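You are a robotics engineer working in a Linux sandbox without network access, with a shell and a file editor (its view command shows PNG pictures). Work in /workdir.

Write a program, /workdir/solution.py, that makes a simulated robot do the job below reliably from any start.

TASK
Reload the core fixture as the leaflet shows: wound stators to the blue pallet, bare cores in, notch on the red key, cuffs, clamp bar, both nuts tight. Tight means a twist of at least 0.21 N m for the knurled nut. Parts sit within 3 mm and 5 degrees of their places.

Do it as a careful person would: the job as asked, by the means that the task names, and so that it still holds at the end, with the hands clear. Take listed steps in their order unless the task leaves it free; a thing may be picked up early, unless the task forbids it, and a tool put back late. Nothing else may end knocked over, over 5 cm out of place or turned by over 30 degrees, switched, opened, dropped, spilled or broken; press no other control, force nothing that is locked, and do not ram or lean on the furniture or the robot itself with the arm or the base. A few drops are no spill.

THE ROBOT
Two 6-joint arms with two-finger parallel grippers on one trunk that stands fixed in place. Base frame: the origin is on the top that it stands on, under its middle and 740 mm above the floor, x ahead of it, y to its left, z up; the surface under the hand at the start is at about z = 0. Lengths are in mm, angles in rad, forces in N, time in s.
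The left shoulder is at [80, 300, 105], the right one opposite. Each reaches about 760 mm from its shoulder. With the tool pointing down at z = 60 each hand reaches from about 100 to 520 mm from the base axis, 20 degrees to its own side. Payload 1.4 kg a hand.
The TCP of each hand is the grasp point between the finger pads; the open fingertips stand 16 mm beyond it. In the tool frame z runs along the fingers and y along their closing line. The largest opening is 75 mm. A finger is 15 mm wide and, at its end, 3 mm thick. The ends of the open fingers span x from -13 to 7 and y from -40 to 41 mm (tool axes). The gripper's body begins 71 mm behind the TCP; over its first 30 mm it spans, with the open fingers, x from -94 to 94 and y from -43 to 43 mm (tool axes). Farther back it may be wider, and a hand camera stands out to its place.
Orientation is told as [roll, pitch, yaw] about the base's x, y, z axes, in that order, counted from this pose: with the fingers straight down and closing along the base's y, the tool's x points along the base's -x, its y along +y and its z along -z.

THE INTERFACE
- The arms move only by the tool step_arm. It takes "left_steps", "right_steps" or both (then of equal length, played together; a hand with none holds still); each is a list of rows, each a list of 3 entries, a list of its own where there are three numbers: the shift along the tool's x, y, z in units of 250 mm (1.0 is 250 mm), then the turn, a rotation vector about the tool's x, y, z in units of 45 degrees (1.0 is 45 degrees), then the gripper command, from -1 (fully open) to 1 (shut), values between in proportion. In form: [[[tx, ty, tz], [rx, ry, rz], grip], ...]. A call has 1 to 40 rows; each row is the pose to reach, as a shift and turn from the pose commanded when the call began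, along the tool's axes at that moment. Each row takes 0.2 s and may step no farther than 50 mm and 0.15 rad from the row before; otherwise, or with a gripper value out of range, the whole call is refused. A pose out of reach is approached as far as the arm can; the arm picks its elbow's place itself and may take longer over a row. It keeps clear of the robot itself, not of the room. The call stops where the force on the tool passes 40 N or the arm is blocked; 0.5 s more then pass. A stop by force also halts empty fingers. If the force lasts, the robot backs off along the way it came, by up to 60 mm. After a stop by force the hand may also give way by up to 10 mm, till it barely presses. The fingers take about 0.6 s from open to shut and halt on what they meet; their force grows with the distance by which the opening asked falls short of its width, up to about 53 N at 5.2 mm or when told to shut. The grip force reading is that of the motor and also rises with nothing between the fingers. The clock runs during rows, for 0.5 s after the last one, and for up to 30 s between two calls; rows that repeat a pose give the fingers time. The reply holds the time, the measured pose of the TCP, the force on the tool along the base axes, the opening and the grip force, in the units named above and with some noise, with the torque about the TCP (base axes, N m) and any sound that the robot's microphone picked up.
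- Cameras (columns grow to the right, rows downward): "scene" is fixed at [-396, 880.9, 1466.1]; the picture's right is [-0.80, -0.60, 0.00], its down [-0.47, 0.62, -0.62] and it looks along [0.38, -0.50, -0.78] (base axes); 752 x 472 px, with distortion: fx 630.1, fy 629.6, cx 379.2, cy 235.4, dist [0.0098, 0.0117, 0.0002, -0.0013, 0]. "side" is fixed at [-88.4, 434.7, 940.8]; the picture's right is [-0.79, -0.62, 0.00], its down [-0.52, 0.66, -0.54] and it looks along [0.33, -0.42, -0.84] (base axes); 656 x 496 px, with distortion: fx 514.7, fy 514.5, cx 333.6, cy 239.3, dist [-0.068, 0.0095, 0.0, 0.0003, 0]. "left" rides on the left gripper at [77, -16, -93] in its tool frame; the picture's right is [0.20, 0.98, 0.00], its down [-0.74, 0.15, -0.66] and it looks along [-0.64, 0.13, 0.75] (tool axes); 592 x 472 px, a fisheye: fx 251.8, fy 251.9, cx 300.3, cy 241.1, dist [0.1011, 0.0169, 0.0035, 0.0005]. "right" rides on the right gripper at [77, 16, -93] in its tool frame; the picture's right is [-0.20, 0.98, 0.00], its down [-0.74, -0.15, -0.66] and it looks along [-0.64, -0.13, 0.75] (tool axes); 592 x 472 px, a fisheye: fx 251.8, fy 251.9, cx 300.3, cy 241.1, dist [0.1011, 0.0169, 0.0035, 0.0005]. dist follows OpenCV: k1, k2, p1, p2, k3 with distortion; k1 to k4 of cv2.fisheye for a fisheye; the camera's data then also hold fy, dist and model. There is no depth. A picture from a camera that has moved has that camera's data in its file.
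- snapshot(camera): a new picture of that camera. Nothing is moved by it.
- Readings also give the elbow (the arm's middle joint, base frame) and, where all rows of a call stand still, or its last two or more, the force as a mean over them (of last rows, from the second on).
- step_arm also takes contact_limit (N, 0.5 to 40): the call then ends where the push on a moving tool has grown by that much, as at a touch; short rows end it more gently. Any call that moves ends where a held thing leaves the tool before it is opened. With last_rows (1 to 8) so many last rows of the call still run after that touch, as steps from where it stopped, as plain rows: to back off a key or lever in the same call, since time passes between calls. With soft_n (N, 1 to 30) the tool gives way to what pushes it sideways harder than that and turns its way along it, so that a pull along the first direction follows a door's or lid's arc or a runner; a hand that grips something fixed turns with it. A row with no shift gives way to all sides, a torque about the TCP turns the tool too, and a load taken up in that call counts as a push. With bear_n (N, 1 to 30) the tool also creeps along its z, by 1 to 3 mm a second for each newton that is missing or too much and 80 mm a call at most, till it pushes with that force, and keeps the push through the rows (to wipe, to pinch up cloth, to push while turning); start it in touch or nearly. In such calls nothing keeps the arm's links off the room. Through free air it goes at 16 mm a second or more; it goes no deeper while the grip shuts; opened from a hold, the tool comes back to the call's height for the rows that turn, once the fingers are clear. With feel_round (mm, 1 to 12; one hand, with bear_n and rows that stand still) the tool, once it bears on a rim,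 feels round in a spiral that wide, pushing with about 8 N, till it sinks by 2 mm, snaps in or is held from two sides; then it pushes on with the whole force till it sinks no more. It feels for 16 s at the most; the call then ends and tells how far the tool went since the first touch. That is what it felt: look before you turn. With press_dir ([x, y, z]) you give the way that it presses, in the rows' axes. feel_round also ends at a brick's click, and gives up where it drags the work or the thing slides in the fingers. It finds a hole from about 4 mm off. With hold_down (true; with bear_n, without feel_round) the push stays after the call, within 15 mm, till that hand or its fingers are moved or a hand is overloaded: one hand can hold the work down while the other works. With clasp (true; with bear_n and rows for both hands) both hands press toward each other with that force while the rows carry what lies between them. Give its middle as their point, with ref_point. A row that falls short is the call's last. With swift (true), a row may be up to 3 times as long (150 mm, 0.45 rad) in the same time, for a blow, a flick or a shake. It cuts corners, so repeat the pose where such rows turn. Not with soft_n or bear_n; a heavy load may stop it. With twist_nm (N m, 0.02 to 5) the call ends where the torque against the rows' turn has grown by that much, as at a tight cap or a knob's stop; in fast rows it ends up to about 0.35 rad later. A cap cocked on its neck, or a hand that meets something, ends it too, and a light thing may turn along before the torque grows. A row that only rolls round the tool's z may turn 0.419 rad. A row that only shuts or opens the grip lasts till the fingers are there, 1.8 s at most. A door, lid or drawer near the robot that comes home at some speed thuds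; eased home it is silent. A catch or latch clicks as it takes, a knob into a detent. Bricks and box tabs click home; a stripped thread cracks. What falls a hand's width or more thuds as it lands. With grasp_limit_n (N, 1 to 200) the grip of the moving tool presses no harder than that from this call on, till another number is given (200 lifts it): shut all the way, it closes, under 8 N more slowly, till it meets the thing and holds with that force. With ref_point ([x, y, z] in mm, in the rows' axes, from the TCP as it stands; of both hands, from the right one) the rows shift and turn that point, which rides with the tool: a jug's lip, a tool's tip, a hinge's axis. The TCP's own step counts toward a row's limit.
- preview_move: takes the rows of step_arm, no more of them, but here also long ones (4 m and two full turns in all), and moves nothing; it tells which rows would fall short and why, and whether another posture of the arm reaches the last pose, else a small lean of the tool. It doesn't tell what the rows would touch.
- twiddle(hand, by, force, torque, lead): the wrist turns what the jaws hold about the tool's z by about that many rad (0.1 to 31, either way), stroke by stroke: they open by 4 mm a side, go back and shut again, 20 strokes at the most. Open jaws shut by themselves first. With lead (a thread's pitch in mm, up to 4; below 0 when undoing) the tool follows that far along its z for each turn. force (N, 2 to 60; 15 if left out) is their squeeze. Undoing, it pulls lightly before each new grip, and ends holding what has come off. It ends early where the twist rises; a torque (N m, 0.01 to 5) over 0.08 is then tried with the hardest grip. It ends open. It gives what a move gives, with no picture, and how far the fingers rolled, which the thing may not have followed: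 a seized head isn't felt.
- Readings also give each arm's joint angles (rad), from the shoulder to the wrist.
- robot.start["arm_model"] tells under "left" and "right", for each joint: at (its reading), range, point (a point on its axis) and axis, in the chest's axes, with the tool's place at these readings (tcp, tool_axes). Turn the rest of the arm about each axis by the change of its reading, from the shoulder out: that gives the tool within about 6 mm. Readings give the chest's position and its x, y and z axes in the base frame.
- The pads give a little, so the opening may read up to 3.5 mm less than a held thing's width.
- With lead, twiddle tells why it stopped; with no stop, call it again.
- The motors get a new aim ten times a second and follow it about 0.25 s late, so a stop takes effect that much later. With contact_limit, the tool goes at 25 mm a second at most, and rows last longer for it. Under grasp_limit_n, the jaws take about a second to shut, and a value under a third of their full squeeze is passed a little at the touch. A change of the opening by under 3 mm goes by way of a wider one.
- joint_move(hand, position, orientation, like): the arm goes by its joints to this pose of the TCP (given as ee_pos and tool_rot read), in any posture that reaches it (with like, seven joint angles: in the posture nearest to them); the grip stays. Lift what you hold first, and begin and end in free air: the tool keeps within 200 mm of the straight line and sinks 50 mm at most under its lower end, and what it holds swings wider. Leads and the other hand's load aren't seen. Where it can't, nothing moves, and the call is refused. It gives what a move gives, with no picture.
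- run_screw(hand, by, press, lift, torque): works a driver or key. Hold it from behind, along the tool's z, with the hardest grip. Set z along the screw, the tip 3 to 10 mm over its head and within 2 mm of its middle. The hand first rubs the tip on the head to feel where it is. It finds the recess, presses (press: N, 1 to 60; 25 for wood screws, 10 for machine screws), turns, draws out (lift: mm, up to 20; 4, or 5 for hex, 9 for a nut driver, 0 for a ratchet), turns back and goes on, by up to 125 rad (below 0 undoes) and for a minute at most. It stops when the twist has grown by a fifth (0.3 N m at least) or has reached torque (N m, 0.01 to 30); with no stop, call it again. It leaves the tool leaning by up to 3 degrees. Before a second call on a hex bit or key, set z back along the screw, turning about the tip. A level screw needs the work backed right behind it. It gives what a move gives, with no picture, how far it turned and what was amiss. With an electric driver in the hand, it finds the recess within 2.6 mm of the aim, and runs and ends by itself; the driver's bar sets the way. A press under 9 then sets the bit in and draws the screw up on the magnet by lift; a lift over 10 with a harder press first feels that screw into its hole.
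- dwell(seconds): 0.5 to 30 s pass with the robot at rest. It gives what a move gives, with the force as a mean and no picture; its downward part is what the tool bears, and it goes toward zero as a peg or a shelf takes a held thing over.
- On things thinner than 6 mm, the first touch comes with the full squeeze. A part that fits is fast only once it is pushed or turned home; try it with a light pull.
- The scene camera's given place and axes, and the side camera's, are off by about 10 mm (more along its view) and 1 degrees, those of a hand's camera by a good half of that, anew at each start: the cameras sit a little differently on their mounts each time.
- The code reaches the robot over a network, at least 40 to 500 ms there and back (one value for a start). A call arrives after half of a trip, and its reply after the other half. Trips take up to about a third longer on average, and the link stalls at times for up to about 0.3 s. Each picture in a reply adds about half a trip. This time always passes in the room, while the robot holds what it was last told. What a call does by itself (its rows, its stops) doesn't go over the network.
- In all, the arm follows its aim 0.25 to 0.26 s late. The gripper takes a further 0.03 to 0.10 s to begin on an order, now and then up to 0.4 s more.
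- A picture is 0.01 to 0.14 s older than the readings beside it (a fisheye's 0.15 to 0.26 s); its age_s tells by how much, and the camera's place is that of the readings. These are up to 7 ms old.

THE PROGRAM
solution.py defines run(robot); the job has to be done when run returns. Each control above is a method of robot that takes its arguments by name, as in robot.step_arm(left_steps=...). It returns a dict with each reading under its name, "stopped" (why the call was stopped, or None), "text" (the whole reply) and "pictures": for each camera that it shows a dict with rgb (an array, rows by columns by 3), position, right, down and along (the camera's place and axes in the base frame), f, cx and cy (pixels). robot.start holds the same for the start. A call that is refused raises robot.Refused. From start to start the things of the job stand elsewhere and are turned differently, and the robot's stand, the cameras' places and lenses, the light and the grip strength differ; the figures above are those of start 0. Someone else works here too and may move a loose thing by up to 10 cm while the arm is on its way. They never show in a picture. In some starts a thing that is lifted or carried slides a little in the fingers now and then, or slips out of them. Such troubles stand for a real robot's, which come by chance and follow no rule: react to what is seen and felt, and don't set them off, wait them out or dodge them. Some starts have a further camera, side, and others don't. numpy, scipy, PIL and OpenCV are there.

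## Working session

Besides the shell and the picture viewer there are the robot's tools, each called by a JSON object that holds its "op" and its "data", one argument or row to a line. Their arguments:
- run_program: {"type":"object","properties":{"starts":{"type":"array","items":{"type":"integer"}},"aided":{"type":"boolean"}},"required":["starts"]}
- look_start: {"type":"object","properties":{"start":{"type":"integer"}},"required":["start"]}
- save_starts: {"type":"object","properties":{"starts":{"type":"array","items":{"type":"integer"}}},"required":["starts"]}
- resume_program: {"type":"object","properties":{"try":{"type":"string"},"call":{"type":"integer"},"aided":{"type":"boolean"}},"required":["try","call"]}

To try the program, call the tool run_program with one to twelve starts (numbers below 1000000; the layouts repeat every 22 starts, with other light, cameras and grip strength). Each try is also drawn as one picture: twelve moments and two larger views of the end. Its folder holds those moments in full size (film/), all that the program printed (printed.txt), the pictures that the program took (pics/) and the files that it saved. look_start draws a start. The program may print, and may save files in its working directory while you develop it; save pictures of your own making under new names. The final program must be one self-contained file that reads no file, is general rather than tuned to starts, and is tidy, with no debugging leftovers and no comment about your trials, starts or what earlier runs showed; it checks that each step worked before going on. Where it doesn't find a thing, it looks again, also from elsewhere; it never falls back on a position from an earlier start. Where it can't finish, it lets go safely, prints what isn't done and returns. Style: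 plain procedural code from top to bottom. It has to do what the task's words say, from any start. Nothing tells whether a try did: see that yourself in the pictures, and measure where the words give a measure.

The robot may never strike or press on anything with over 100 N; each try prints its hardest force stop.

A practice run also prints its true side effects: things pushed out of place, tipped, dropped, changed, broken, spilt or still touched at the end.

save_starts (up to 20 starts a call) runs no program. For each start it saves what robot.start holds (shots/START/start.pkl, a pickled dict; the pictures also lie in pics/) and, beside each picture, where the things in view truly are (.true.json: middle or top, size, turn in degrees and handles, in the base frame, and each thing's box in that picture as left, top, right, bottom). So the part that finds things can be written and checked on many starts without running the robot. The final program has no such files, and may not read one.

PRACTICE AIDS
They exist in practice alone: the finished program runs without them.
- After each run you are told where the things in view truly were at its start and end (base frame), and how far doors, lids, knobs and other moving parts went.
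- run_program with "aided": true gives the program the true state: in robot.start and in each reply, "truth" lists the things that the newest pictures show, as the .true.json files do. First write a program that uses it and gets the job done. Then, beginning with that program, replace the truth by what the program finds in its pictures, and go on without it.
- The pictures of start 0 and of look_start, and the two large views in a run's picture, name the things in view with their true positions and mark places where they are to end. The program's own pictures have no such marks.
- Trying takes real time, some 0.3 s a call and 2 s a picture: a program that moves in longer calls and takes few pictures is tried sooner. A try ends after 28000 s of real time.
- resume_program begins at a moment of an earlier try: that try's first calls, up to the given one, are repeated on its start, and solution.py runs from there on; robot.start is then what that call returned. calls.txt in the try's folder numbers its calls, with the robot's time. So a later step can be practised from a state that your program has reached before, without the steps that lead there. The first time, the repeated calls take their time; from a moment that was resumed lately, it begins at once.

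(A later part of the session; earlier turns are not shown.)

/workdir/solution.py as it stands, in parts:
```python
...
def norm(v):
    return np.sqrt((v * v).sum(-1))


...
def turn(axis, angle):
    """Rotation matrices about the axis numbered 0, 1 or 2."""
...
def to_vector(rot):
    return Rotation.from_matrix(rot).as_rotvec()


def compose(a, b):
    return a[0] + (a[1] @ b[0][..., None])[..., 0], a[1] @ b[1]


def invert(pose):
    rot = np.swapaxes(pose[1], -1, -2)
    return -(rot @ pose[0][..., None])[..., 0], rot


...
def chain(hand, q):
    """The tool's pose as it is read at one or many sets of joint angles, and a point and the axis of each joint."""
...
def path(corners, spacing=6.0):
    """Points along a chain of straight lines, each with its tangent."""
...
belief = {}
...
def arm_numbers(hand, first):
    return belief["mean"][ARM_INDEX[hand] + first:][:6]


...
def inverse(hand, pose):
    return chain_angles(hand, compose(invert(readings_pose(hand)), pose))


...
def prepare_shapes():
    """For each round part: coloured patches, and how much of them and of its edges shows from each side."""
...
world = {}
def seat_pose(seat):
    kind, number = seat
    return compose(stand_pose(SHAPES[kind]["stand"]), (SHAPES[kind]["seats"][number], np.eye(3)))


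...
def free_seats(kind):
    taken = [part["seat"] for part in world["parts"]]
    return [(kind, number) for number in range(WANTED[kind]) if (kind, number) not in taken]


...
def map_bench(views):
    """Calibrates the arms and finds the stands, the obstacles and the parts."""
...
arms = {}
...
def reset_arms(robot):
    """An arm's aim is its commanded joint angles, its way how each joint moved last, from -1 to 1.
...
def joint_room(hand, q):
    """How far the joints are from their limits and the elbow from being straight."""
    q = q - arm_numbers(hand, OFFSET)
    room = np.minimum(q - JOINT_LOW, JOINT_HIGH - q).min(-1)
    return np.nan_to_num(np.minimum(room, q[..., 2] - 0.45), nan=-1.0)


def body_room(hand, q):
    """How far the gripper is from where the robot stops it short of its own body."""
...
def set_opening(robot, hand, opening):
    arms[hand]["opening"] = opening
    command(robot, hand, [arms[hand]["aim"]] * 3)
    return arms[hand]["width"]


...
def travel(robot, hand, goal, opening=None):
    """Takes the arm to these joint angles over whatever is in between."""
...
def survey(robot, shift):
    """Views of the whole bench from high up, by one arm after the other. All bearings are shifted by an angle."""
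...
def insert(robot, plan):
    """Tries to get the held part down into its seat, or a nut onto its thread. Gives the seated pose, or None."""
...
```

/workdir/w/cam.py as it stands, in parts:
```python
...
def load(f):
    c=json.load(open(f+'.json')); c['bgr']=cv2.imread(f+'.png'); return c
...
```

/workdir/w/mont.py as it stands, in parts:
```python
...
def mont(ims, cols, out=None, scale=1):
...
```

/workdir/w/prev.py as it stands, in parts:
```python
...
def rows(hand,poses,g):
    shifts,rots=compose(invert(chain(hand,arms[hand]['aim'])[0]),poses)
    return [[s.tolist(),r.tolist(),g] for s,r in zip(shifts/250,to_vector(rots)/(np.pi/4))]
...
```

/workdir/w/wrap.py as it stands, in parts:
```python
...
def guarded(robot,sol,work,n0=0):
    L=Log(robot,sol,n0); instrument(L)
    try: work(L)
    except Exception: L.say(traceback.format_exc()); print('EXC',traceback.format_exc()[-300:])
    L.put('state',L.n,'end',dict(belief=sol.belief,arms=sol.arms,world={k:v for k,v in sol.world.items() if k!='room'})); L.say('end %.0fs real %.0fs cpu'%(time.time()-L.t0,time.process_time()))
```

{"op": "run_program", "data": {
  "starts": [432,433,434,435,436,437,438,439,440,441,442,443]
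}}

```text
start 432: the program ran to its end; ended at 1033 s after 382 calls; force stops 0; side effects: none; picture: runs/043_start432/film.png
truly, at the start (base frame, mm): small wound stator middle [316.0, -145.0, 32.0], turned 75.0 degrees; small bare core middle [441.0, 26.0, 13.0], turned 114.0 degrees; nylon cuff middle [166.0, -183.0, 9.0], turned -82.0 degrees; small wound stator middle [145.0, 18.0, 25.0], turned 80.0 degrees; small bare core middle [339.0, 215.0, 13.0], turned 117.0 degrees; nylon cuff middle [320.0, -185.0, 13.0], turned -92.0 degrees; small wound stator middle [280.0, -370.0, 38.0], turned -147.0 degrees; small bare core middle [105.0, 114.0, 13.0], turned 74.0 degrees; nylon cuff middle [320.0, -68.0, 9.0], turned 49.0 degrees; small wound stator middle [486.0, -493.0, 33.0], turned 164.0 degrees; small bare core middle [244.0, 47.0, 17.0], turned 153.0 degrees; nylon cuff middle [170.0, -259.0, 9.0], turned -89.0 degrees; clamp bar middle [447.0, -209.0, 16.0], turned -92.0 degrees; knurled nut middle [347.0, -351.0, 9.0], turned -56.0 degrees; knurled nut middle [509.0, -461.0, 9.0], turned -112.0 degrees; mandrel nut middle [390.0, 345.0, 12.0], turned -90.0 degrees
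truly, at the end (base frame, mm): small wound stator middle [241.0, -494.0, 35.0], turned -18.0 degrees; small bare core middle [245.0, -306.0, 43.0], turned -91.0 degrees; nylon cuff middle [245.0, -222.0, 57.0], turned 52.0 degrees; small wound stator middle [319.0, -494.0, 35.0], turned -17.0 degrees; small bare core middle [245.0, -54.0, 43.0], turned -90.0 degrees; nylon cuff middle [245.0, -306.0, 57.0], turned -163.0 degrees; small wound stator middle [319.0, -416.0, 35.0], turned -168.0 degrees; small bare core middle [245.0, -138.0, 43.0], turned -90.0 degrees; nylon cuff middle [245.0, -54.0, 57.0], turned 140.0 degrees; small wound stator middle [241.0, -416.0, 35.0], turned 1.0 degrees; small bare core middle [245.0, -222.0, 43.0], turned -89.0 degrees; nylon cuff middle [245.0, -138.0, 57.0], turned 13.0 degrees; clamp bar middle [245.0, -181.0, 82.0], turned -90.0 degrees; knurled nut middle [245.0, -96.0, 83.0], turned 30.0 degrees; knurled nut middle [245.0, -264.0, 83.0], turned 140.0 degrees; red pole middle [239.0, 497.0, 25.0], turned 180.0 degrees
The fixture is reloaded.

start 433: the program ran to its end; ended at 1329 s after 497 calls; force stops 0; side effects: none; picture: runs/043_start433/film.png
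truly, at the start (base frame, mm): small wound stator middle [340.0, 81.0, 25.0], turned 2.0 degrees; small bare core middle [325.0, 289.0, 17.0], turned -67.0 degrees; nylon cuff middle [334.0, 190.0, 9.0], turned -96.0 degrees; small wound stator middle [382.0, -260.0, 33.0], turned 95.0 degrees; small bare core middle [331.0, 519.0, 13.0], turned -10.0 degrees; nylon cuff middle [359.0, 144.0, 9.0], turned 174.0 degrees; small wound stator middle [128.0, 159.0, 28.0], turned -149.0 degrees; small bare core middle [230.0, 390.0, 17.0], turned 171.0 degrees; nylon cuff middle [144.0, 82.0, 9.0], turned 155.0 degrees; small wound stator middle [320.0, -77.0, 31.0], turned 83.0 degrees; small bare core middle [492.0, 306.0, 13.0], turned -85.0 degrees; nylon cuff middle [361.0, -91.0, 13.0], turned -137.0 degrees; clamp bar middle [430.0, 70.0, 16.0], turned -90.0 degrees; knurled nut middle [485.0, 143.0, 9.0], turned 75.0 degrees; knurled nut middle [408.0, -235.0, 11.0], turned 175.0 degrees; grey core tray middle [283.0, 335.0, 7.0], turned -92.0 degrees
truly, at the end (base frame, mm): small wound stator middle [242.0, -244.0, 35.0], turned -175.0 degrees; small bare core middle [245.0, -56.0, 43.0], turned -89.0 degrees; nylon cuff middle [245.0, 196.0, 57.0], turned 14.0 degrees; small wound stator middle [319.0, -244.0, 35.0], turned 23.0 degrees; small bare core middle [245.0, 196.0, 43.0], turned -90.0 degrees; nylon cuff middle [245.0, 112.0, 57.0], turned 126.0 degrees; small wound stator middle [241.0, -167.0, 35.0], turned 17.0 degrees; small bare core middle [245.0, 112.0, 43.0], turned -89.0 degrees; nylon cuff middle [245.0, 28.0, 57.0], turned -174.0 degrees; small wound stator middle [320.0, -166.0, 35.0], turned -79.0 degrees; small bare core middle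 [245.0, 28.0, 43.0], turned -90.0 degrees; nylon cuff middle [245.0, -56.0, 57.0], turned -95.0 degrees; clamp bar middle [245.0, 69.0, 82.0], turned -90.0 degrees; knurled nut middle [245.0, 154.0, 83.0], turned 78.0 degrees; knurled nut middle [245.0, -14.0, 83.0], turned -11.0 degrees; blue pole middle [239.0, 623.0, 25.0], turned 180.0 degrees
The fixture is reloaded.

start 434: the program ran to its end; ended at 1166 s after 390 calls; force stops 0; side effects: none; picture: runs/043_start434/film.png
truly, at the start (base frame, mm): small wound stator middle [165.0, 231.0, 25.0], turned 100.0 degrees; small bare core middle [292.0, 247.0, 17.0], turned -61.0 degrees; nylon cuff middle [472.0, 266.0, 9.0], turned -49.0 degrees; small wound stator middle [147.0, -77.0, 32.0], turned 20.0 degrees; small bare core middle [468.0, 364.0, 13.0], turned 4.0 degrees; nylon cuff middle [106.0, 140.0, 9.0], turned -21.0 degrees; small wound stator middle [357.0, -337.0, 42.0], turned 80.0 degrees; small bare core middle [103.0, 41.0, 13.0], turned 12.0 degrees; nylon cuff middle [329.0, -59.0, 9.0], turned 95.0 degrees; small wound stator middle [330.0, 95.0, 25.0], turned 93.0 degrees; small bare core middle [255.0, 468.0, 13.0], turned -162.0 degrees; nylon cuff middle [320.0, -141.0, 9.0], turned -37.0 degrees; clamp bar middle [430.0, 20.0, 16.0], turned -90.0 degrees; knurled nut middle [377.0, -345.0, 9.0], turned -172.0 degrees; knurled nut middle [181.0, -56.0, 9.0], turned -105.0 degrees; grey core tray middle [287.0, 300.0, 7.0], turned -90.0 degrees
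truly, at the end (base frame, mm): small wound stator middle [241.0, -293.0, 35.0], turned 51.0 degrees; small bare core middle [245.0, 62.0, 43.0], turned -89.0 degrees; nylon cuff middle [244.0, 62.0, 57.0], turned 173.0 degrees; small wound stator middle [241.0, -216.0, 35.0], turned -66.0 degrees; small bare core middle [245.0, -22.0, 43.0], turned -90.0 degrees; nylon cuff middle [245.0, 146.0, 57.0], turned -69.0 degrees; small wound stator middle [319.0, -294.0, 35.0], turned -22.0 degrees; small bare core middle [245.0, -106.0, 43.0], turned -90.0 degrees; nylon cuff middle [245.0, -106.0, 57.0], turned -116.0 degrees; small wound stator middle [319.0, -216.0, 35.0], turned 17.0 degrees; small bare core middle [245.0, 146.0, 43.0], turned -91.0 degrees; nylon cuff middle [245.0, -22.0, 57.0], turned 69.0 degrees; clamp bar middle [245.0, 20.0, 82.0], turned 90.0 degrees; knurled nut middle [245.0, -64.0, 83.0], turned 25.0 degrees; knurled nut middle [245.0, 104.0, 83.0], turned 140.0 degrees; blue pole middle [239.0, 573.0, 25.0], turned 180.0 degrees
The fixture is reloaded.

start 435: the program ran to its end; ended at 1079 s after 385 calls; force stops 0; side effects: none; picture: runs/043_start435/film.png
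truly, at the start (base frame, mm): small wound stator middle [246.0, 241.0, 33.0], turned 73.0 degrees; small bare core middle [340.0, 314.0, 17.0], turned -119.0 degrees; nylon cuff middle [431.0, 343.0, 9.0], turned -113.0 degrees; small wound stator middle [306.0, 15.0, 31.0], turned -104.0 degrees; small bare core middle [291.0, 462.0, 13.0], turned 107.0 degrees; nylon cuff middle [316.0, 101.0, 9.0], turned -53.0 degrees; small wound stator middle [349.0, -24.0, 25.0], turned 69.0 degrees; small bare core middle [97.0, 167.0, 13.0], turned -156.0 degrees; nylon cuff middle [173.0, -142.0, 9.0], turned 130.0 degrees; small wound stator middle [161.0, 1.0, 25.0], turned -93.0 degrees; small bare core middle [197.0, 441.0, 13.0], turned -58.0 degrees; nylon cuff middle [310.0, -84.0, 10.0], turned 49.0 degrees; clamp bar middle [453.0, 69.0, 16.0], turned -96.0 degrees; knurled nut middle [412.0, -131.0, 9.0], turned -37.0 degrees; knurled nut middle [385.0, -288.0, 9.0], turned 156.0 degrees; grey core tray middle [287.0, 300.0, 7.0], turned -90.0 degrees
truly, at the end (base frame, mm): small wound stator middle [241.0, -216.0, 35.0], turned -75.0 degrees; small bare core middle [245.0, 146.0, 43.0], turned -90.0 degrees; nylon cuff middle [245.0, 146.0, 57.0], turned 120.0 degrees; small wound stator middle [319.0, -215.0, 35.0], turned -99.0 degrees; small bare core middle [245.0, -106.0, 43.0], turned -90.0 degrees; nylon cuff middle [245.0, 62.0, 57.0], turned -143.0 degrees; small wound stator middle [319.0, -293.0, 35.0], turned 171.0 degrees; small bare core middle [245.0, -22.0, 43.0], turned -90.0 degrees; nylon cuff middle [245.0, -22.0, 57.0], turned 56.0 degrees; small wound stator middle [241.0, -294.0, 35.0], turned -145.0 degrees; small bare core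 middle [245.0, 62.0, 43.0], turned -90.0 degrees; nylon cuff middle [245.0, -106.0, 57.0], turned 141.0 degrees; clamp bar middle [245.0, 19.0, 82.0], turned -90.0 degrees; knurled nut middle [245.0, 104.0, 83.0], turned 159.0 degrees; knurled nut middle [245.0, -64.0, 83.0], turned -37.0 degrees; blue pole middle [239.0, 573.0, 25.0], turned 180.0 degrees
The fixture is reloaded.

start 436: the program ran to its end; ended at 1098 s after 405 calls; force stops 0; side effects: none; picture: runs/043_start436/film.png
truly, at the start (base frame, mm): small wound stator middle [330.0, -143.0, 25.0], turned 125.0 degrees; small bare core middle [331.0, 156.0, 17.0], turned -65.0 degrees; nylon cuff middle [497.0, 128.0, 9.0], turned -73.0 degrees; small wound stator middle [447.0, -283.0, 25.0], turned 179.0 degrees; small bare core middle [355.0, 54.0, 13.0], turned 88.0 degrees; nylon cuff middle [364.0, -29.0, 9.0], turned -85.0 degrees; small wound stator middle [354.0, -24.0, 42.0], turned 83.0 degrees; small bare core middle [113.0, 76.0, 13.0], turned -21.0 degrees; nylon cuff middle [377.0, -441.0, 9.0], turned -158.0 degrees; small wound stator middle [182.0, -235.0, 30.0], turned -99.0 degrees; small bare core middle [297.0, 354.0, 13.0], turned -119.0 degrees; nylon cuff middle [348.0, -197.0, 9.0], turned -78.0 degrees; clamp bar middle [430.0, -80.0, 16.0], turned -90.0 degrees; knurled nut middle [172.0, -59.0, 9.0], turned 40.0 degrees; knurled nut middle [377.0, -297.0, 9.0], turned 165.0 degrees; mandrel nut middle [390.0, 445.0, 12.0], turned -90.0 degrees
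truly, at the end (base frame, mm): small wound stator middle [319.0, -394.0, 35.0], turned 13.0 degrees; small bare core middle [245.0, -38.0, 43.0], turned -90.0 degrees; nylon cuff middle [244.0, 46.0, 57.0], turned -35.0 degrees; small wound stator middle [319.0, -315.0, 35.0], turned 76.0 degrees; small bare core middle [245.0, -122.0, 43.0], turned -90.0 degrees; nylon cuff middle [245.0, -38.0, 57.0], turned 17.0 degrees; small wound stator middle [241.0, -394.0, 35.0], turned -180.0 degrees; small bare core middle [245.0, -206.0, 43.0], turned -91.0 degrees; nylon cuff middle [245.0, -122.0, 57.0], turned -37.0 degrees; small wound stator middle [241.0, -316.0, 35.0], turned -45.0 degrees; small bare core middle [245.0, 46.0, 43.0], turned -90.0 degrees; nylon cuff middle [245.0, -206.0, 57.0], turned 177.0 degrees; clamp bar middle [245.0, -79.0, 82.0], turned -90.0 degrees; knurled nut middle [245.0, 4.0, 83.0], turned -98.0 degrees; knurled nut middle [245.0, -164.0, 83.0], turned -47.0 degrees; blue pole middle [239.0, 473.0, 25.0], turned 180.0 degrees
The fixture is reloaded.

start 437: the program ran to its end; ended at 938 s after 333 calls; force stops 0; side effects: none; picture: runs/043_start437/film.png
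truly, at the start (base frame, mm): small wound stator middle [310.0, 128.0, 30.0], turned 129.0 degrees; small bare core middle [98.0, 492.0, 13.0], turned 18.0 degrees; nylon cuff middle [144.0, 190.0, 9.0], turned 160.0 degrees; small wound stator middle [161.0, 94.0, 25.0], turned -78.0 degrees; small bare core middle [498.0, 435.0, 13.0], turned 26.0 degrees; nylon cuff middle [381.0, -87.0, 9.0], turned -92.0 degrees; small wound stator middle [446.0, -102.0, 25.0], turned -164.0 degrees; small bare core middle [177.0, 341.0, 13.0], turned 38.0 degrees; nylon cuff middle [342.0, 59.0, 9.0], turned -107.0 degrees; small wound stator middle [302.0, -46.0, 31.0], turned 138.0 degrees; small bare core middle [203.0, 572.0, 13.0], turned 92.0 degrees; nylon cuff middle [143.0, -8.0, 9.0], turned 58.0 degrees; clamp bar middle [454.0, 155.0, 16.0], turned -79.0 degrees; knurled nut middle [480.0, -219.0, 9.0], turned 14.0 degrees; knurled nut middle [376.0, -225.0, 9.0], turned 177.0 degrees; grey core tray middle [295.0, 390.0, 7.0], turned -91.0 degrees
truly, at the end (base frame, mm): small wound stator middle [241.0, -116.0, 35.0], turned 131.0 degrees; small bare core middle [245.0, 162.0, 43.0], turned -89.0 degrees; nylon cuff middle [144.0, 190.0, 9.0], turned 160.0 degrees; small wound stator middle [241.0, -193.0, 35.0], turned -140.0 degrees; small bare core middle [245.0, -6.0, 43.0], turned -90.0 degrees; nylon cuff middle [381.0, -87.0, 9.0], turned -92.0 degrees; small wound stator middle [319.0, -193.0, 35.0], turned 157.0 degrees; small bare core middle [122.0, 338.0, 13.0], turned 26.0 degrees; nylon cuff middle [342.0, 59.0, 9.0], turned -107.0 degrees; small wound stator middle [319.0, -116.0, 35.0], turned 117.0 degrees; small bare core middle [245.0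, 78.0, 43.0], turned -90.0 degrees; nylon cuff middle [143.0, -8.0, 9.0], turned 58.0 degrees; clamp bar middle [454.0, 155.0, 16.0], turned -79.0 degrees; knurled nut middle [480.0, -219.0, 9.0], turned 14.0 degrees; knurled nut middle [376.0, -225.0, 9.0], turned 177.0 degrees; grey core tray middle [297.0, 391.0, 7.0], turned -91.0 degrees
Not done: bare cores into the fixture; cuffs onto the cores; clamp bar onto the studs; both nuts tight.

start 438: the program ran to its end; ended at 1221 s after 397 calls; force stops 0; side effects: none; picture: runs/043_start438/film.png
truly, at the start (base frame, mm): small wound stator middle [308.0, 161.0, 29.0], turned -82.0 degrees; small bare core middle [170.0, 49.0, 13.0], turned -89.0 degrees; nylon cuff middle [349.0, 28.0, 9.0], turned -122.0 degrees; small wound stator middle [319.0, 82.0, 28.0], turned 52.0 degrees; small bare core middle [431.0, 259.0, 13.0], turned -161.0 degrees; nylon cuff middle [435.0, 152.0, 9.0], turned 1.0 degrees; small wound stator middle [356.0, -81.0, 25.0], turned -173.0 degrees; small bare core middle [144.0, 155.0, 13.0], turned -173.0 degrees; nylon cuff middle [83.0, -123.0, 9.0], turned -112.0 degrees; small wound stator middle [328.0, -246.0, 25.0], turned -127.0 degrees; small bare core middle [308.0, 236.0, 17.0], turned 88.0 degrees; nylon cuff middle [545.0, -242.0, 9.0], turned -117.0 degrees; clamp bar middle [446.0, -67.0, 16.0], turned -89.0 degrees; knurled nut middle [316.0, -115.0, 9.0], turned -23.0 degrees; knurled nut middle [405.0, -342.0, 9.0], turned 163.0 degrees; mandrel nut middle [390.0, 445.0, 12.0], turned -90.0 degrees
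truly, at the end (base frame, mm): small wound stator middle [242.0, -316.0, 35.0], turned 179.0 degrees; small bare core middle [245.0, -122.0, 43.0], turned -90.0 degrees; nylon cuff middle [245.0, -122.0, 57.0], turned 10.0 degrees; small wound stator middle [241.0, -394.0, 35.0], turned -68.0 degrees; small bare core middle [245.0, 46.0, 43.0], turned -91.0 degrees; nylon cuff middle [245.0, 46.0, 57.0], turned -2.0 degrees; small wound stator middle [319.0, -394.0, 35.0], turned 18.0 degrees; small bare core middle [245.0, -206.0, 43.0], turned -91.0 degrees; nylon cuff middle [245.0, -206.0, 57.0], turned 160.0 degrees; small wound stator middle [319.0, -316.0, 35.0], turned 143.0 degrees; small bare core middle [245.0, -38.0, 43.0], turned -90.0 degrees; nylon cuff middle [245.0, -38.0, 57.0], turned 21.0 degrees; clamp bar middle [245.0, -79.0, 82.0], turned -90.0 degrees; knurled nut middle [245.0, -164.0, 83.0], turned 109.0 degrees; knurled nut middle [245.0, 4.0, 83.0], turned 17.0 degrees; blue pole middle [239.0, 473.0, 25.0], turned 180.0 degrees
The fixture is reloaded.

start 439: the program ran to its end; ended at 1205 s after 420 calls; force stops 0; side effects: none; picture: runs/043_start439/film.png
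truly, at the start (base frame, mm): small wound stator middle [321.0, -347.0, 25.0], turned -136.0 degrees; small bare core middle [526.0, 127.0, 13.0], turned -55.0 degrees; nylon cuff middle [123.0, -123.0, 9.0], turned 170.0 degrees; small wound stator middle [437.0, 84.0, 25.0], turned 76.0 degrees; small bare core middle [327.0, -53.0, 13.0], turned 120.0 degrees; nylon cuff middle [342.0, -135.0, 9.0], turned -85.0 degrees; small wound stator middle [154.0, -25.0, 25.0], turned -172.0 degrees; small bare core middle [246.0, 92.0, 17.0], turned -80.0 degrees; nylon cuff middle [342.0, -223.0, 9.0], turned 119.0 degrees; small wound stator middle [402.0, -496.0, 25.0], turned 138.0 degrees; small bare core middle [68.0, 147.0, 13.0], turned 32.0 degrees; nylon cuff middle [372.0, -266.0, 9.0], turned -77.0 degrees; clamp bar middle [426.0, -136.0, 16.0], turned -90.0 degrees; knurled nut middle [185.0, -332.0, 9.0], turned 38.0 degrees; knurled nut middle [416.0, -417.0, 9.0], turned -156.0 degrees; mandrel nut middle [390.0, 345.0, 12.0], turned -90.0 degrees
truly, at the end (base frame, mm): small wound stator middle [319.0, -416.0, 35.0], turned 47.0 degrees; small bare core middle [245.0, -54.0, 43.0], turned -90.0 degrees; nylon cuff middle [245.0, -54.0, 57.0], turned -170.0 degrees; small wound stator middle [241.0, -416.0, 35.0], turned -125.0 degrees; small bare core middle [245.0, -222.0, 43.0], turned -90.0 degrees; nylon cuff middle [245.0, -138.0, 57.0], turned -10.0 degrees; small wound stator middle [241.0, -494.0, 35.0], turned 115.0 degrees; small bare core middle [245.0, -306.0, 43.0], turned -89.0 degrees; nylon cuff middle [245.0, -222.0, 57.0], turned -99.0 degrees; small wound stator middle [319.0, -493.0, 35.0], turned 94.0 degrees; small bare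 core middle [245.0, -138.0, 43.0], turned -90.0 degrees; nylon cuff middle [245.0, -306.0, 57.0], turned -166.0 degrees; clamp bar middle [244.0, -180.0, 82.0], turned -90.0 degrees; knurled nut middle [245.0, -264.0, 83.0], turned 115.0 degrees; knurled nut middle [245.0, -96.0, 83.0], turned 65.0 degrees; red pole middle [239.0, 497.0, 25.0], turned 180.0 degrees
The fixture is reloaded.

start 440: the program ran to its end; ended at 1081 s after 400 calls; force stops 0; side effects: none; picture: runs/043_start440/film.png
truly, at the start (base frame, mm): small wound stator middle [166.0, -111.0, 25.0], turned 169.0 degrees; small bare core middle [286.0, 208.0, 17.0], turned -22.0 degrees; nylon cuff middle [326.0, 52.0, 9.0], turned -103.0 degrees; small wound stator middle [342.0, -258.0, 29.0], turned 70.0 degrees; small bare core middle [95.0, 128.0, 13.0], turned -107.0 degrees; nylon cuff middle [334.0, -27.0, 9.0], turned 13.0 degrees; small wound stator middle [466.0, -348.0, 25.0], turned 11.0 degrees; small bare core middle [474.0, 251.0, 13.0], turned -158.0 degrees; nylon cuff middle [345.0, -202.0, 9.0], turned 145.0 degrees; small wound stator middle [350.0, -143.0, 25.0], turned -112.0 degrees; small bare core middle [189.0, 341.0, 13.0], turned 109.0 degrees; nylon cuff middle [151.0, -11.0, 9.0], turned -58.0 degrees; clamp bar middle [431.0, -88.0, 16.0], turned -88.0 degrees; knurled nut middle [189.0, -289.0, 9.0], turned 167.0 degrees; knurled nut middle [512.0, -359.0, 9.0], turned 128.0 degrees; mandrel nut middle [390.0, 445.0, 12.0], turned -90.0 degrees
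truly, at the end (base frame, mm): small wound stator middle [241.0, -394.0, 35.0], turned 39.0 degrees; small bare core middle [245.0, 46.0, 43.0], turned -91.0 degrees; nylon cuff middle [245.0, 46.0, 57.0], turned 167.0 degrees; small wound stator middle [319.0, -316.0, 35.0], turned 28.0 degrees; small bare core middle [245.0, -206.0, 43.0], turned -91.0 degrees; nylon cuff middle [245.0, -38.0, 57.0], turned 83.0 degrees; small wound stator middle [319.0, -393.0, 35.0], turned -141.0 degrees; small bare core middle [245.0, -122.0, 43.0], turned -90.0 degrees; nylon cuff middle [245.0, -206.0, 57.0], turned 71.0 degrees; small wound stator middle [241.0, -316.0, 35.0], turned -117.0 degrees; small bare core middle [245.0, -38.0, 43.0], turned -90.0 degrees; nylon cuff middle [245.0, -122.0, 57.0], turned -64.0 degrees; clamp bar middle [245.0, -79.0, 82.0], turned -90.0 degrees; knurled nut middle [245.0, -164.0, 83.0], turned 13.0 degrees; knurled nut middle [245.0, 4.0, 83.0], turned -116.0 degrees; blue pole middle [239.0, 473.0, 25.0], turned 180.0 degrees
The fixture is reloaded.

start 441: the program ran to its end; ended at 1155 s after 413 calls; force stops 0; side effects: none; picture: runs/043_start441/film.png
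truly, at the start (base frame, mm): small wound stator middle [161.0, 182.0, 29.0], turned 17.0 degrees; small bare core middle [258.0, 179.0, 17.0], turned -74.0 degrees; nylon cuff middle [154.0, -17.0, 9.0], turned 104.0 degrees; small wound stator middle [319.0, -127.0, 25.0], turned -121.0 degrees; small bare core middle [336.0, 50.0, 13.0], turned 98.0 degrees; nylon cuff middle [333.0, -33.0, 9.0], turned -99.0 degrees; small wound stator middle [381.0, -368.0, 29.0], turned -105.0 degrees; small bare core middle [473.0, 235.0, 13.0], turned -161.0 degrees; nylon cuff middle [482.0, 147.0, 9.0], turned -37.0 degrees; small wound stator middle [308.0, -31.0, 41.0], turned 6.0 degrees; small bare core middle [283.0, 264.0, 17.0], turned 22.0 degrees; nylon cuff middle [375.0, -292.0, 9.0], turned -106.0 degrees; clamp bar middle [430.0, -80.0, 16.0], turned -90.0 degrees; knurled nut middle [297.0, -267.0, 9.0], turned -12.0 degrees; knurled nut middle [359.0, -206.0, 9.0], turned 128.0 degrees; mandrel nut middle [390.0, 445.0, 12.0], turned -90.0 degrees
truly, at the end (base frame, mm): small wound stator middle [319.0, -316.0, 35.0], turned -46.0 degrees; small bare core middle [245.0, -38.0, 43.0], turned -90.0 degrees; nylon cuff middle [245.0, -38.0, 57.0], turned 44.0 degrees; small wound stator middle [241.0, -316.0, 35.0], turned 115.0 degrees; small bare core middle [245.0, -206.0, 43.0], turned -90.0 degrees; nylon cuff middle [245.0, -122.0, 57.0], turned -25.0 degrees; small wound stator middle [319.0, -394.0, 35.0], turned 133.0 degrees; small bare core middle [245.0, 46.0, 43.0], turned -90.0 degrees; nylon cuff middle [245.0, 46.0, 57.0], turned 153.0 degrees; small wound stator middle [241.0, -394.0, 35.0], turned -169.0 degrees; small bare core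 middle [245.0, -122.0, 43.0], turned -90.0 degrees; nylon cuff middle [245.0, -206.0, 57.0], turned 164.0 degrees; clamp bar middle [245.0, -79.0, 82.0], turned -90.0 degrees; knurled nut middle [245.0, 4.0, 83.0], turned 26.0 degrees; knurled nut middle [245.0, -164.0, 83.0], turned -173.0 degrees; blue pole middle [239.0, 473.0, 25.0], turned 180.0 degrees
The fixture is reloaded.

start 442: the program ran to its end; ended at 1084 s after 397 calls; force stops 0; side effects: none; picture: runs/043_start442/film.png
truly, at the start (base frame, mm): small wound stator middle [356.0, -210.0, 25.0], turned 99.0 degrees; small bare core middle [161.0, -123.0, 13.0], turned -179.0 degrees; nylon cuff middle [374.0, 79.0, 9.0], turned 82.0 degrees; small wound stator middle [245.0, -38.0, 43.0], turned -90.0 degrees; small bare core middle [283.0, 159.0, 17.0], turned 56.0 degrees; nylon cuff middle [348.0, -75.0, 9.0], turned 56.0 degrees; small wound stator middle [178.0, 147.0, 32.0], turned 12.0 degrees; small bare core middle [441.0, 176.0, 13.0], turned -103.0 degrees; nylon cuff middle [573.0, -303.0, 9.0], turned -119.0 degrees; small wound stator middle [337.0, -2.0, 28.0], turned -169.0 degrees; small bare core middle [155.0, 354.0, 13.0], turned 120.0 degrees; nylon cuff middle [334.0, -156.0, 9.0], turned -91.0 degrees; clamp bar middle [427.0, -74.0, 16.0], turned -90.0 degrees; knurled nut middle [124.0, -205.0, 9.0], turned 74.0 degrees; knurled nut middle [459.0, -449.0, 9.0], turned 103.0 degrees; mandrel nut middle [390.0, 445.0, 12.0], turned -90.0 degrees
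truly, at the end (base frame, mm): small wound stator middle [241.0, -394.0, 35.0], turned -49.0 degrees; small bare core middle [245.0, -206.0, 43.0], turned -91.0 degrees; nylon cuff middle [245.0, 46.0, 57.0], turned 38.0 degrees; small wound stator middle [241.0, -316.0, 35.0], turned -105.0 degrees; small bare core middle [245.0, 46.0, 43.0], turned -90.0 degrees; nylon cuff middle [245.0, -39.0, 57.0], turned 50.0 degrees; small wound stator middle [319.0, -316.0, 35.0], turned -27.0 degrees; small bare core middle [245.0, -122.0, 43.0], turned -90.0 degrees; nylon cuff middle [245.0, -206.0, 57.0], turned 50.0 degrees; small wound stator middle [319.0, -394.0, 35.0], turned -2.0 degrees; small bare core middle [245.0, -38.0, 43.0], turned -90.0 degrees; nylon cuff middle [245.0, -122.0, 57.0], turned -29.0 degrees; clamp bar middle [245.0, -79.0, 82.0], turned -90.0 degrees; knurled nut middle [245.0, -164.0, 83.0], turned -162.0 degrees; knurled nut middle [245.0, 4.0, 83.0], turned -29.0 degrees; blue pole middle [239.0, 473.0, 25.0], turned 180.0 degrees
The fixture is reloaded.

start 443: the program ran to its end; ended at 1171 s after 447 calls; force stops 0; side effects: none; picture: runs/043_start443/film.png
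truly, at the start (base frame, mm): small wound stator middle [297.0, 266.0, 29.0], turned -144.0 degrees; small bare core middle [429.0, 185.0, 13.0], turned 101.0 degrees; nylon cuff middle [325.0, 55.0, 9.0], turned -85.0 degrees; small wound stator middle [412.0, -292.0, 31.0], turned 82.0 degrees; small bare core middle [405.0, 280.0, 13.0], turned -5.0 degrees; nylon cuff middle [320.0, -103.0, 9.0], turned -107.0 degrees; small wound stator middle [325.0, 50.0, 42.0], turned -57.0 degrees; small bare core middle [168.0, 1.0, 13.0], turned -139.0 degrees; nylon cuff middle [177.0, -266.0, 9.0], turned -145.0 degrees; small wound stator middle [438.0, -417.0, 25.0], turned 167.0 degrees; small bare core middle [51.0, 118.0, 13.0], turned 55.0 degrees; nylon cuff middle [454.0, -309.0, 13.0], turned 37.0 degrees; clamp bar middle [448.0, -68.0, 16.0], turned -86.0 degrees; knurled nut middle [352.0, -24.0, 9.0], turned 128.0 degrees; knurled nut middle [362.0, -170.0, 9.0], turned 176.0 degrees; grey core tray middle [289.0, 210.0, 7.0], turned -90.0 degrees
truly, at the end (base frame, mm): small wound stator middle [241.0, -316.0, 35.0], turned 112.0 degrees; small bare core middle [245.0, 46.0, 43.0], turned -90.0 degrees; nylon cuff middle [245.0, 46.0, 57.0], turned -166.0 degrees; small wound stator middle [319.0, -316.0, 35.0], turned 130.0 degrees; small bare core middle [245.0, -38.0, 43.0], turned -90.0 degrees; nylon cuff middle [245.0, -122.0, 57.0], turned -20.0 degrees; small wound stator middle [241.0, -394.0, 35.0], turned -163.0 degrees; small bare core middle [245.0, -122.0, 43.0], turned -90.0 degrees; nylon cuff middle [245.0, -205.0, 57.0], turned 156.0 degrees; small wound stator middle [319.0, -394.0, 35.0], turned 132.0 degrees; small bare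 core middle [245.0, -206.0, 43.0], turned -91.0 degrees; nylon cuff middle [245.0, -38.0, 57.0], turned 149.0 degrees; clamp bar middle [245.0, -80.0, 82.0], turned -90.0 degrees; knurled nut middle [245.0, 4.0, 83.0], turned 123.0 degrees; knurled nut middle [245.0, -164.0, 83.0], turned -132.0 degrees; blue pole middle [239.0, 473.0, 25.0], turned 180.0 degrees
The fixture is reloaded.
```

View /workdir/runs/043_start437/film.png

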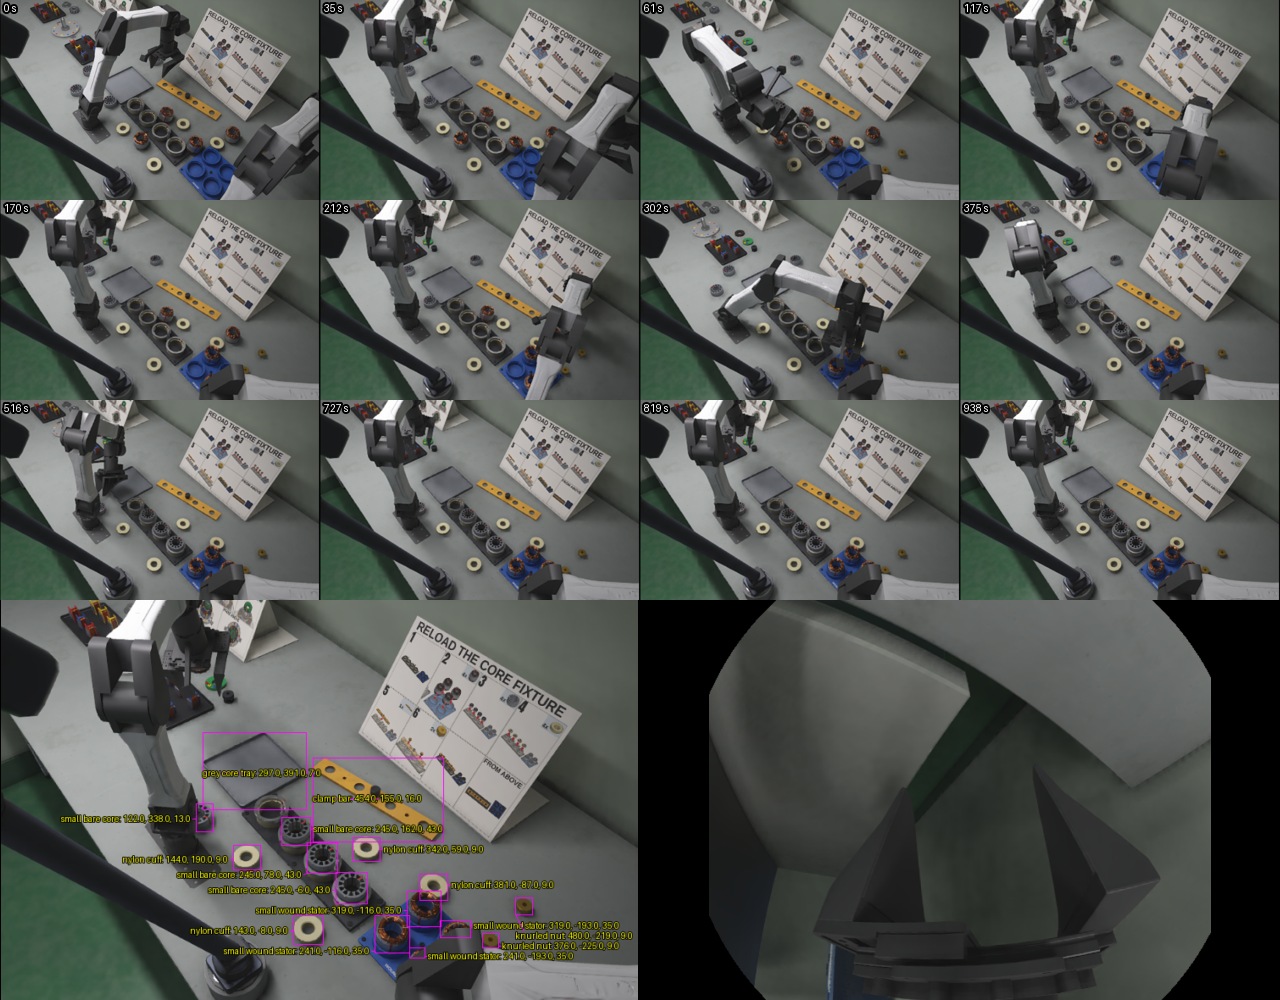

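```bash
cd /workdir/runs/043_start437; python -c "
import json,glob,numpy as np
np.set_printoptions(precision=0,suppress=True)
C=[l.split() for l in open('calls.txt')]; sn=[c for c in C if c[3]=='snapshot']
F=sorted(glob.glob('pics/*.json'))[4:]
for c,f in list(zip(sn,F))[27:85]:
    d=json.load(open(f)); p=np.array(d['position']); r=np.array(d['along'])-0.3*np.array(d['down']); print(c[0],c[1],f[5:-5],p,(p-r*(p[2]-13)/r[2])[:2])
"
```

```text
101 238.2 129_right [332. 114. 263.] [311. 157.]
104 249.4 132_left [191. 178. 182.] [348. 116.]
107 261.1 136_right [279. -20. 167.] [314. 199.]
110 273.5 140_left [266.  87. 202.] [300. 118.]
116 286.2 147_left [ 170. -175.  181.] [ 227. -134.]
122 302.4 154_left [ 175. -171.  213.] [ 235. -132.]
124 305.3 156_left [238. -79. 202.] [ 337. -132.]
127 316.6 159_right [ 157. -149.  195.] [ 259. -183.]
129 319.3 162_right [ 231. -135.  192.] [ 339. -187.]
131 322.2 164_right [152. -68. 198.] [250. -98.]
134 333.7 167_left [211. 502. 171.] [194. 581.]
140 349.1 174_left [220. 149. 181.] [235.  63.]
146 365.4 181_left [228. 150. 206.] [240.  60.]
148 373.2 183_left [ 13. 472. 175.] [ 81. 507.]
154 388.0 190_left [237. 234. 180.] [240. 149.]
160 404.4 197_left [235. 235. 199.] [243. 139.]
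162 411.5 199_left [485. 361. 169.] [497. 439.]
170 428.6 208_left [166.  26. 179.] [233. -20.]
176 445.0 215_left [166.  30. 199.] [242. -22.]
178 452.7 217_left [149. 301. 186.] [156. 329.]
193 477.8 233_left [211. 363. 209.] [232. 376.]
195 486.1 235_left [121. 358. 192.] [124. 340.]
197 490.7 238_left [172. 280. 161.] [122. 340.]
200 497.0 241_left [122. 355. 191.] [124. 338.]
202 499.6 243_left [ 94. 414. 180.] [122. 347.]
204 505.4 245_left [199. 327. 191.] [119. 349.]
207 512.9 248_left [121. 358. 192.] [123. 339.]
209 516.2 250_left [116. 415. 178.] [121. 343.]
211 521.2 253_left [173. 280. 162.] [123. 340.]
214 527.4 256_left [122. 357. 192.] [125. 339.]
216 532.5 258_left [191. 298. 160.] [122. 344.]
218 537.9 260_left [115. 417. 178.] [121. 345.]
223 548.1 266_left [137. 300. 209.] [129. 338.]
225 556.2 268_left [120. 356. 192.] [123. 339.]
227 561.8 270_left [199. 325. 190.] [118. 346.]
229 567.0 272_left [ 35. 386. 193.] [116. 351.]
232 574.2 276_left [122. 356. 191.] [124. 338.]
234 577.6 278_left [ 94. 413. 178.] [121. 346.]
236 583.5 280_left [200. 326. 190.] [119. 348.]
239 590.9 283_left [121. 358. 191.] [124. 339.]
241 594.3 285_left [ 95. 412. 180.] [120. 345.]
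243 600.1 287_left [199. 327. 191.] [118. 349.]
246 607.8 291_left [121. 356. 191.] [123. 338.]
248 610.6 293_left [ 94. 425. 183.] [120. 350.]
250 613.7 295_left [ 33. 387. 193.] [115. 348.]
255 625.3 300_left [138. 301. 209.] [130. 339.]
257 632.3 302_left [144. 384. 223.] [167. 418.]
261 649.3 307_right [112. 211. 292.] [ 67. 293.]
264 670.7 310_left [ 180. -221.  277.] [ 212. -282.]
267 686.8 314_right [ 444. -260.  272.] [ 464. -265.]
269 696.5 316_right [176.  16. 298.] [209.  18.]
271 704.6 318_right [427. -24. 274.] [464.   6.]
273 713.9 320_right [156. 196. 328.] [195. 291.]
276 730.5 324_left [422. 253. 211.] [447. 259.]
278 738.8 326_left [206. 497. 226.] [186. 518.]
280 745.6 328_left [394. 512. 243.] [434. 519.]
282 754.3 330_left [108. 572. 204.] [172. 515.]
284 762.3 332_left [400. 581. 227.] [431. 519.]
```

```bash
cd /workdir/w; python -c "
import cv2,mont
d='/workdir/runs/043_start437/pics/'
mont.mont([cv2.imread(d+n+'.png') for n in ('217_left','233_left','235_left','266_left')],4,'a.png',0.66)"; sed -n '177,196p;218,225p' ../runs/043_start437/calls.txt | tr '\n' ';'; grep -n -A14 "plan core \[17" ../runs/037_start415/trace.txt | cut -c1-170 | head -40
```

```text
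177 452.4 s step_arm;178 452.7 s snapshot;179 454.4 s step_arm;180 456.7 s step_arm;181 457.9 s step_arm;182 459.1 s step_arm;183 460.3 s step_arm;184 461.5 s step_arm;185 462.7 s step_arm;186 464.5 s step_arm;187 466.9 s step_arm;188 469.6 s step_arm;189 471.6 s step_arm;190 473.9 s step_arm;191 474.9 s joint_move;192 477.5 s step_arm;193 477.8 s snapshot;194 485.8 s step_arm;195 486.1 s snapshot;196 490.4 s step_arm;218 537.9 s snapshot;219 543.8 s step_arm;220 544.8 s step_arm;221 546.0 s joint_move;222 547.8 s step_arm;223 548.1 s snapshot;224 555.9 s step_arm;225 556.2 s snapshot;
```

View /workdir/w/a.png

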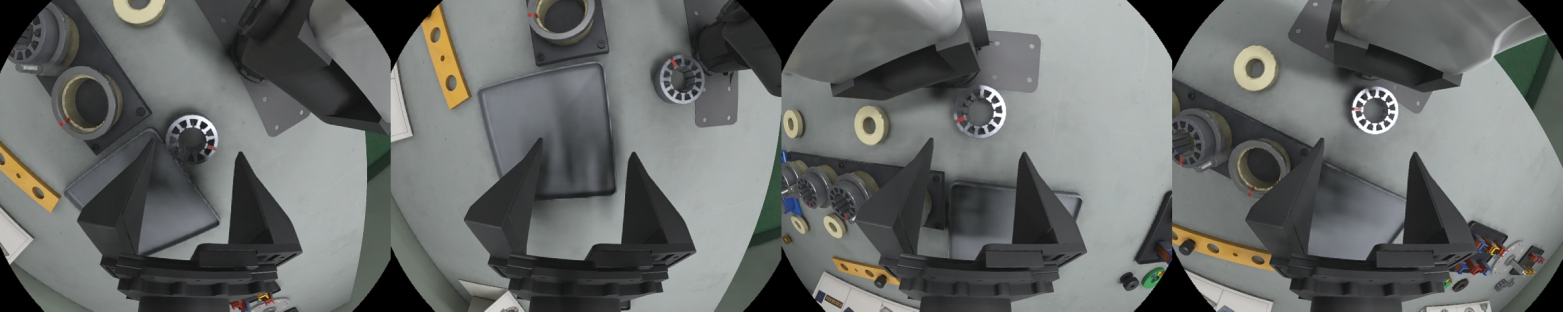

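```bash
cd /workdir; cat > w/g437.py <<'EOF'
import os, sys, pickle
os.environ['OPENBLAS_NUM_THREADS']='1'
sys.path.insert(0,'/workdir/w')
import numpy as np, sol as S, wrap
def run(robot):
    def work(L):
        S.prepare_shapes(); S.reset_arms(L)
        print(S.map_bench(S.survey(L,0)))
        for p in S.world['parts']:
            for seat in S.free_seats(p['kind']):
                if S.norm((S.seat_pose(seat)[0]-p['pose'][0])[:2])<14: p.update(seat=seat,pose=S.seat_pose(seat))
        print([(p['kind'],p['pose'][0].round(),p['seat']) for p in S.world['parts'] if p['kind'] in('core','stator')])
        pickle.dump((S.belief,S.world),open('st437.pkl','wb'))
        h='left'; rnd=np.random.default_rng(0); n=6000
        rot=S.turn(2,0.55+rnd.uniform(-.5,.5,n))@S.turn(1,rnd.uniform(0.1,0.9,n))@S.turn(2,rnd.uniform(-np.pi,np.pi,n))@S.TOOL_DOWN
        pos=np.array([132,344,20.])+rnd.uniform(-1,1,(n,3))*[14,14,4]-rot[:,:,2]*14
        q=S.inverse(h,(pos,rot)); room=S.body_room(h,q); ok=np.where((S.joint_room(h,q)>0.05)&(room>-22))[0][:36]
        S.travel(L,h,S.inverse(h,(np.array([250,400,130.]),S.turn(2,.5)@S.turn(1,.3)@S.TOOL_DOWN)),75)
        out={}
        for op in (75,0):
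            S.set_opening(L,h,op)
            for k in ok:
                qq=q[k]-S.arm_numbers(h,S.OFFSET); p1=S.chain(h,qq)[0]; p0=(p1[0]+[60,35,50],p1[1]); rows=[]
                for p in (p0,p1):
                    s,r=S.compose(S.invert(S.chain(h,S.arms[h]['aim'])[0]),p)
                    rows.append([(s/250).tolist(),(S.to_vector(r)/(np.pi/4)).tolist(),1-op/37.5])
                t=robot.preview_move(left_steps=rows)['text']
                out.setdefault(k,[]).append('meet' if 'meet' in t else 'short' if 'short' in t else 'ok')
            print(t[:300])
        print(' '.join('%d:%s'%(room[k],'/'.join(out[k])) for k in sorted(ok,key=lambda k:room[k])))
    wrap.guarded(robot,S,work,192)
EOF
cp w/g437.py solution.py
```

```text
(no output)
```

{"op": "resume_program", "data": {
  "try": "043_start437",
  "call": 192,
  "aided": true
}}

```text
start 437: the program ran to its end; ended at 578 s after 78 calls; force stops 0; side effects: none; picture: runs/044_start437/film.png
truly, at the start (base frame, mm): small wound stator middle [310.0, 128.0, 30.0], turned 129.0 degrees; small bare core middle [98.0, 492.0, 13.0], turned 18.0 degrees; nylon cuff middle [144.0, 190.0, 9.0], turned 160.0 degrees; small wound stator middle [161.0, 94.0, 25.0], turned -78.0 degrees; small bare core middle [498.0, 435.0, 13.0], turned 26.0 degrees; nylon cuff middle [381.0, -87.0, 9.0], turned -92.0 degrees; small wound stator middle [446.0, -102.0, 25.0], turned -164.0 degrees; small bare core middle [177.0, 341.0, 13.0], turned 38.0 degrees; nylon cuff middle [342.0, 59.0, 9.0], turned -107.0 degrees; small wound stator middle [302.0, -46.0, 31.0], turned 138.0 degrees; small bare core middle [203.0, 572.0, 13.0], turned 92.0 degrees; nylon cuff middle [143.0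, -8.0, 9.0], turned 58.0 degrees; clamp bar middle [454.0, 155.0, 16.0], turned -79.0 degrees; knurled nut middle [480.0, -219.0, 9.0], turned 14.0 degrees; knurled nut middle [376.0, -225.0, 9.0], turned 177.0 degrees; grey core tray middle [295.0, 390.0, 7.0], turned -91.0 degrees
truly, at the end (base frame, mm): small wound stator middle [241.0, -116.0, 35.0], turned 131.0 degrees; small bare core middle [245.0, 162.0, 43.0], turned -89.0 degrees; nylon cuff middle [144.0, 190.0, 9.0], turned 160.0 degrees; small wound stator middle [241.0, -193.0, 35.0], turned -140.0 degrees; small bare core middle [245.0, -6.0, 43.0], turned -90.0 degrees; nylon cuff middle [381.0, -87.0, 9.0], turned -92.0 degrees; small wound stator middle [319.0, -193.0, 35.0], turned 157.0 degrees; small bare core middle [122.0, 338.0, 13.0], turned 26.0 degrees; nylon cuff middle [342.0, 59.0, 9.0], turned -107.0 degrees; small wound stator middle [319.0, -116.0, 35.0], turned 117.0 degrees; small bare core middle [245.0, 78.0, 43.0], turned -90.0 degrees; nylon cuff middle [143.0, -8.0, 9.0], turned 58.0 degrees; clamp bar middle [454.0, 155.0, 16.0], turned -79.0 degrees; knurled nut middle [480.0, -219.0, 9.0], turned 14.0 degrees; knurled nut middle [376.0, -225.0, 9.0], turned 177.0 degrees; grey core tray middle [297.0, 391.0, 7.0], turned -91.0 degrees
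True
[('stator', array([ 220., -119.,   34.]), ('stator', 3)), ('stator', array([ 297., -197.,   34.]), ('stator', 0)), ('stator', array([ 219., -197.,   34.]), ('stator', 2)), ('stator', array([ 298., -119.,   34.]), ('stator', 1)), ('core', array([227.,  77.,  42.]), ('core', 1)), ('core', array([228., 161.,  42.]), ('core', 2)), ('core', array([109., 338.,  12.]), None)]
every row is in reach
EXC 
      ~~~~~~^^^^^^^^
  File "/workdir/w/wrap.py", line 69, in b_open
    g=L.plan; now=S.compose(S.invert(S.tool_pose(hand)),g['part']['pose']); L.say(' shut at',now[0]-g['hold'][0])
                                                        ~^^^^^^^^
TypeError: 'function' object is not subscriptable
```

```bash
cd /workdir; cp w/final_038.py solution.py; ls runs/044_start437
```

```text
calls.txt
film
film.png
log.pk
pics
printed.txt
solution.py
st437.pkl
trace.txt
```

```bash
cd /workdir; cp runs/044_start437/st437.pkl w/; grep -h "^\[[0-9]*\] map" runs/037_start415/trace.txt | cut -c1-420; python - <<'EOF'
s=open('w/g437.py').read()
a=s.index("        print(S.map_bench"); b=s.index("        h='left'")
s=s[:a]+"        b,w=pickle.load(open('/workdir/w/st437.pkl','rb')); S.belief.update(b); S.world.update(w)\n"+s[b:]
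s=s.replace("[132,344,20.]","[120,344,20.]").replace("wrap.guarded(robot,S,work,192)","work(robot)")
open('w/g437.py','w').write(s); open('solution.py','w').write(s)
EOF
```

```text
[40] map True 146s stator[284. -50.  31.]0.61; stator[144.  93.  25.]0.61; stator[295. 124.  29.]0.53; stator[ 427. -108.   26.]0.52; core[194. 570.  12.]0.68; core[164. 340.  12.]0.62; core[ 88. 491.  11.]0.61; core[486. 429.  12.]0.59; cuff[124.  -9.   7.]0.78; cuff[325.  55.   8.]0.77; cuff[363. -91.   9.]0.77; cuff[129. 190.   8.]0.76; bar[438. 149.   1.]0.89; nut[ 355. -230.    9.]0.72; nut[ 459. -225.   10.]0.7
```

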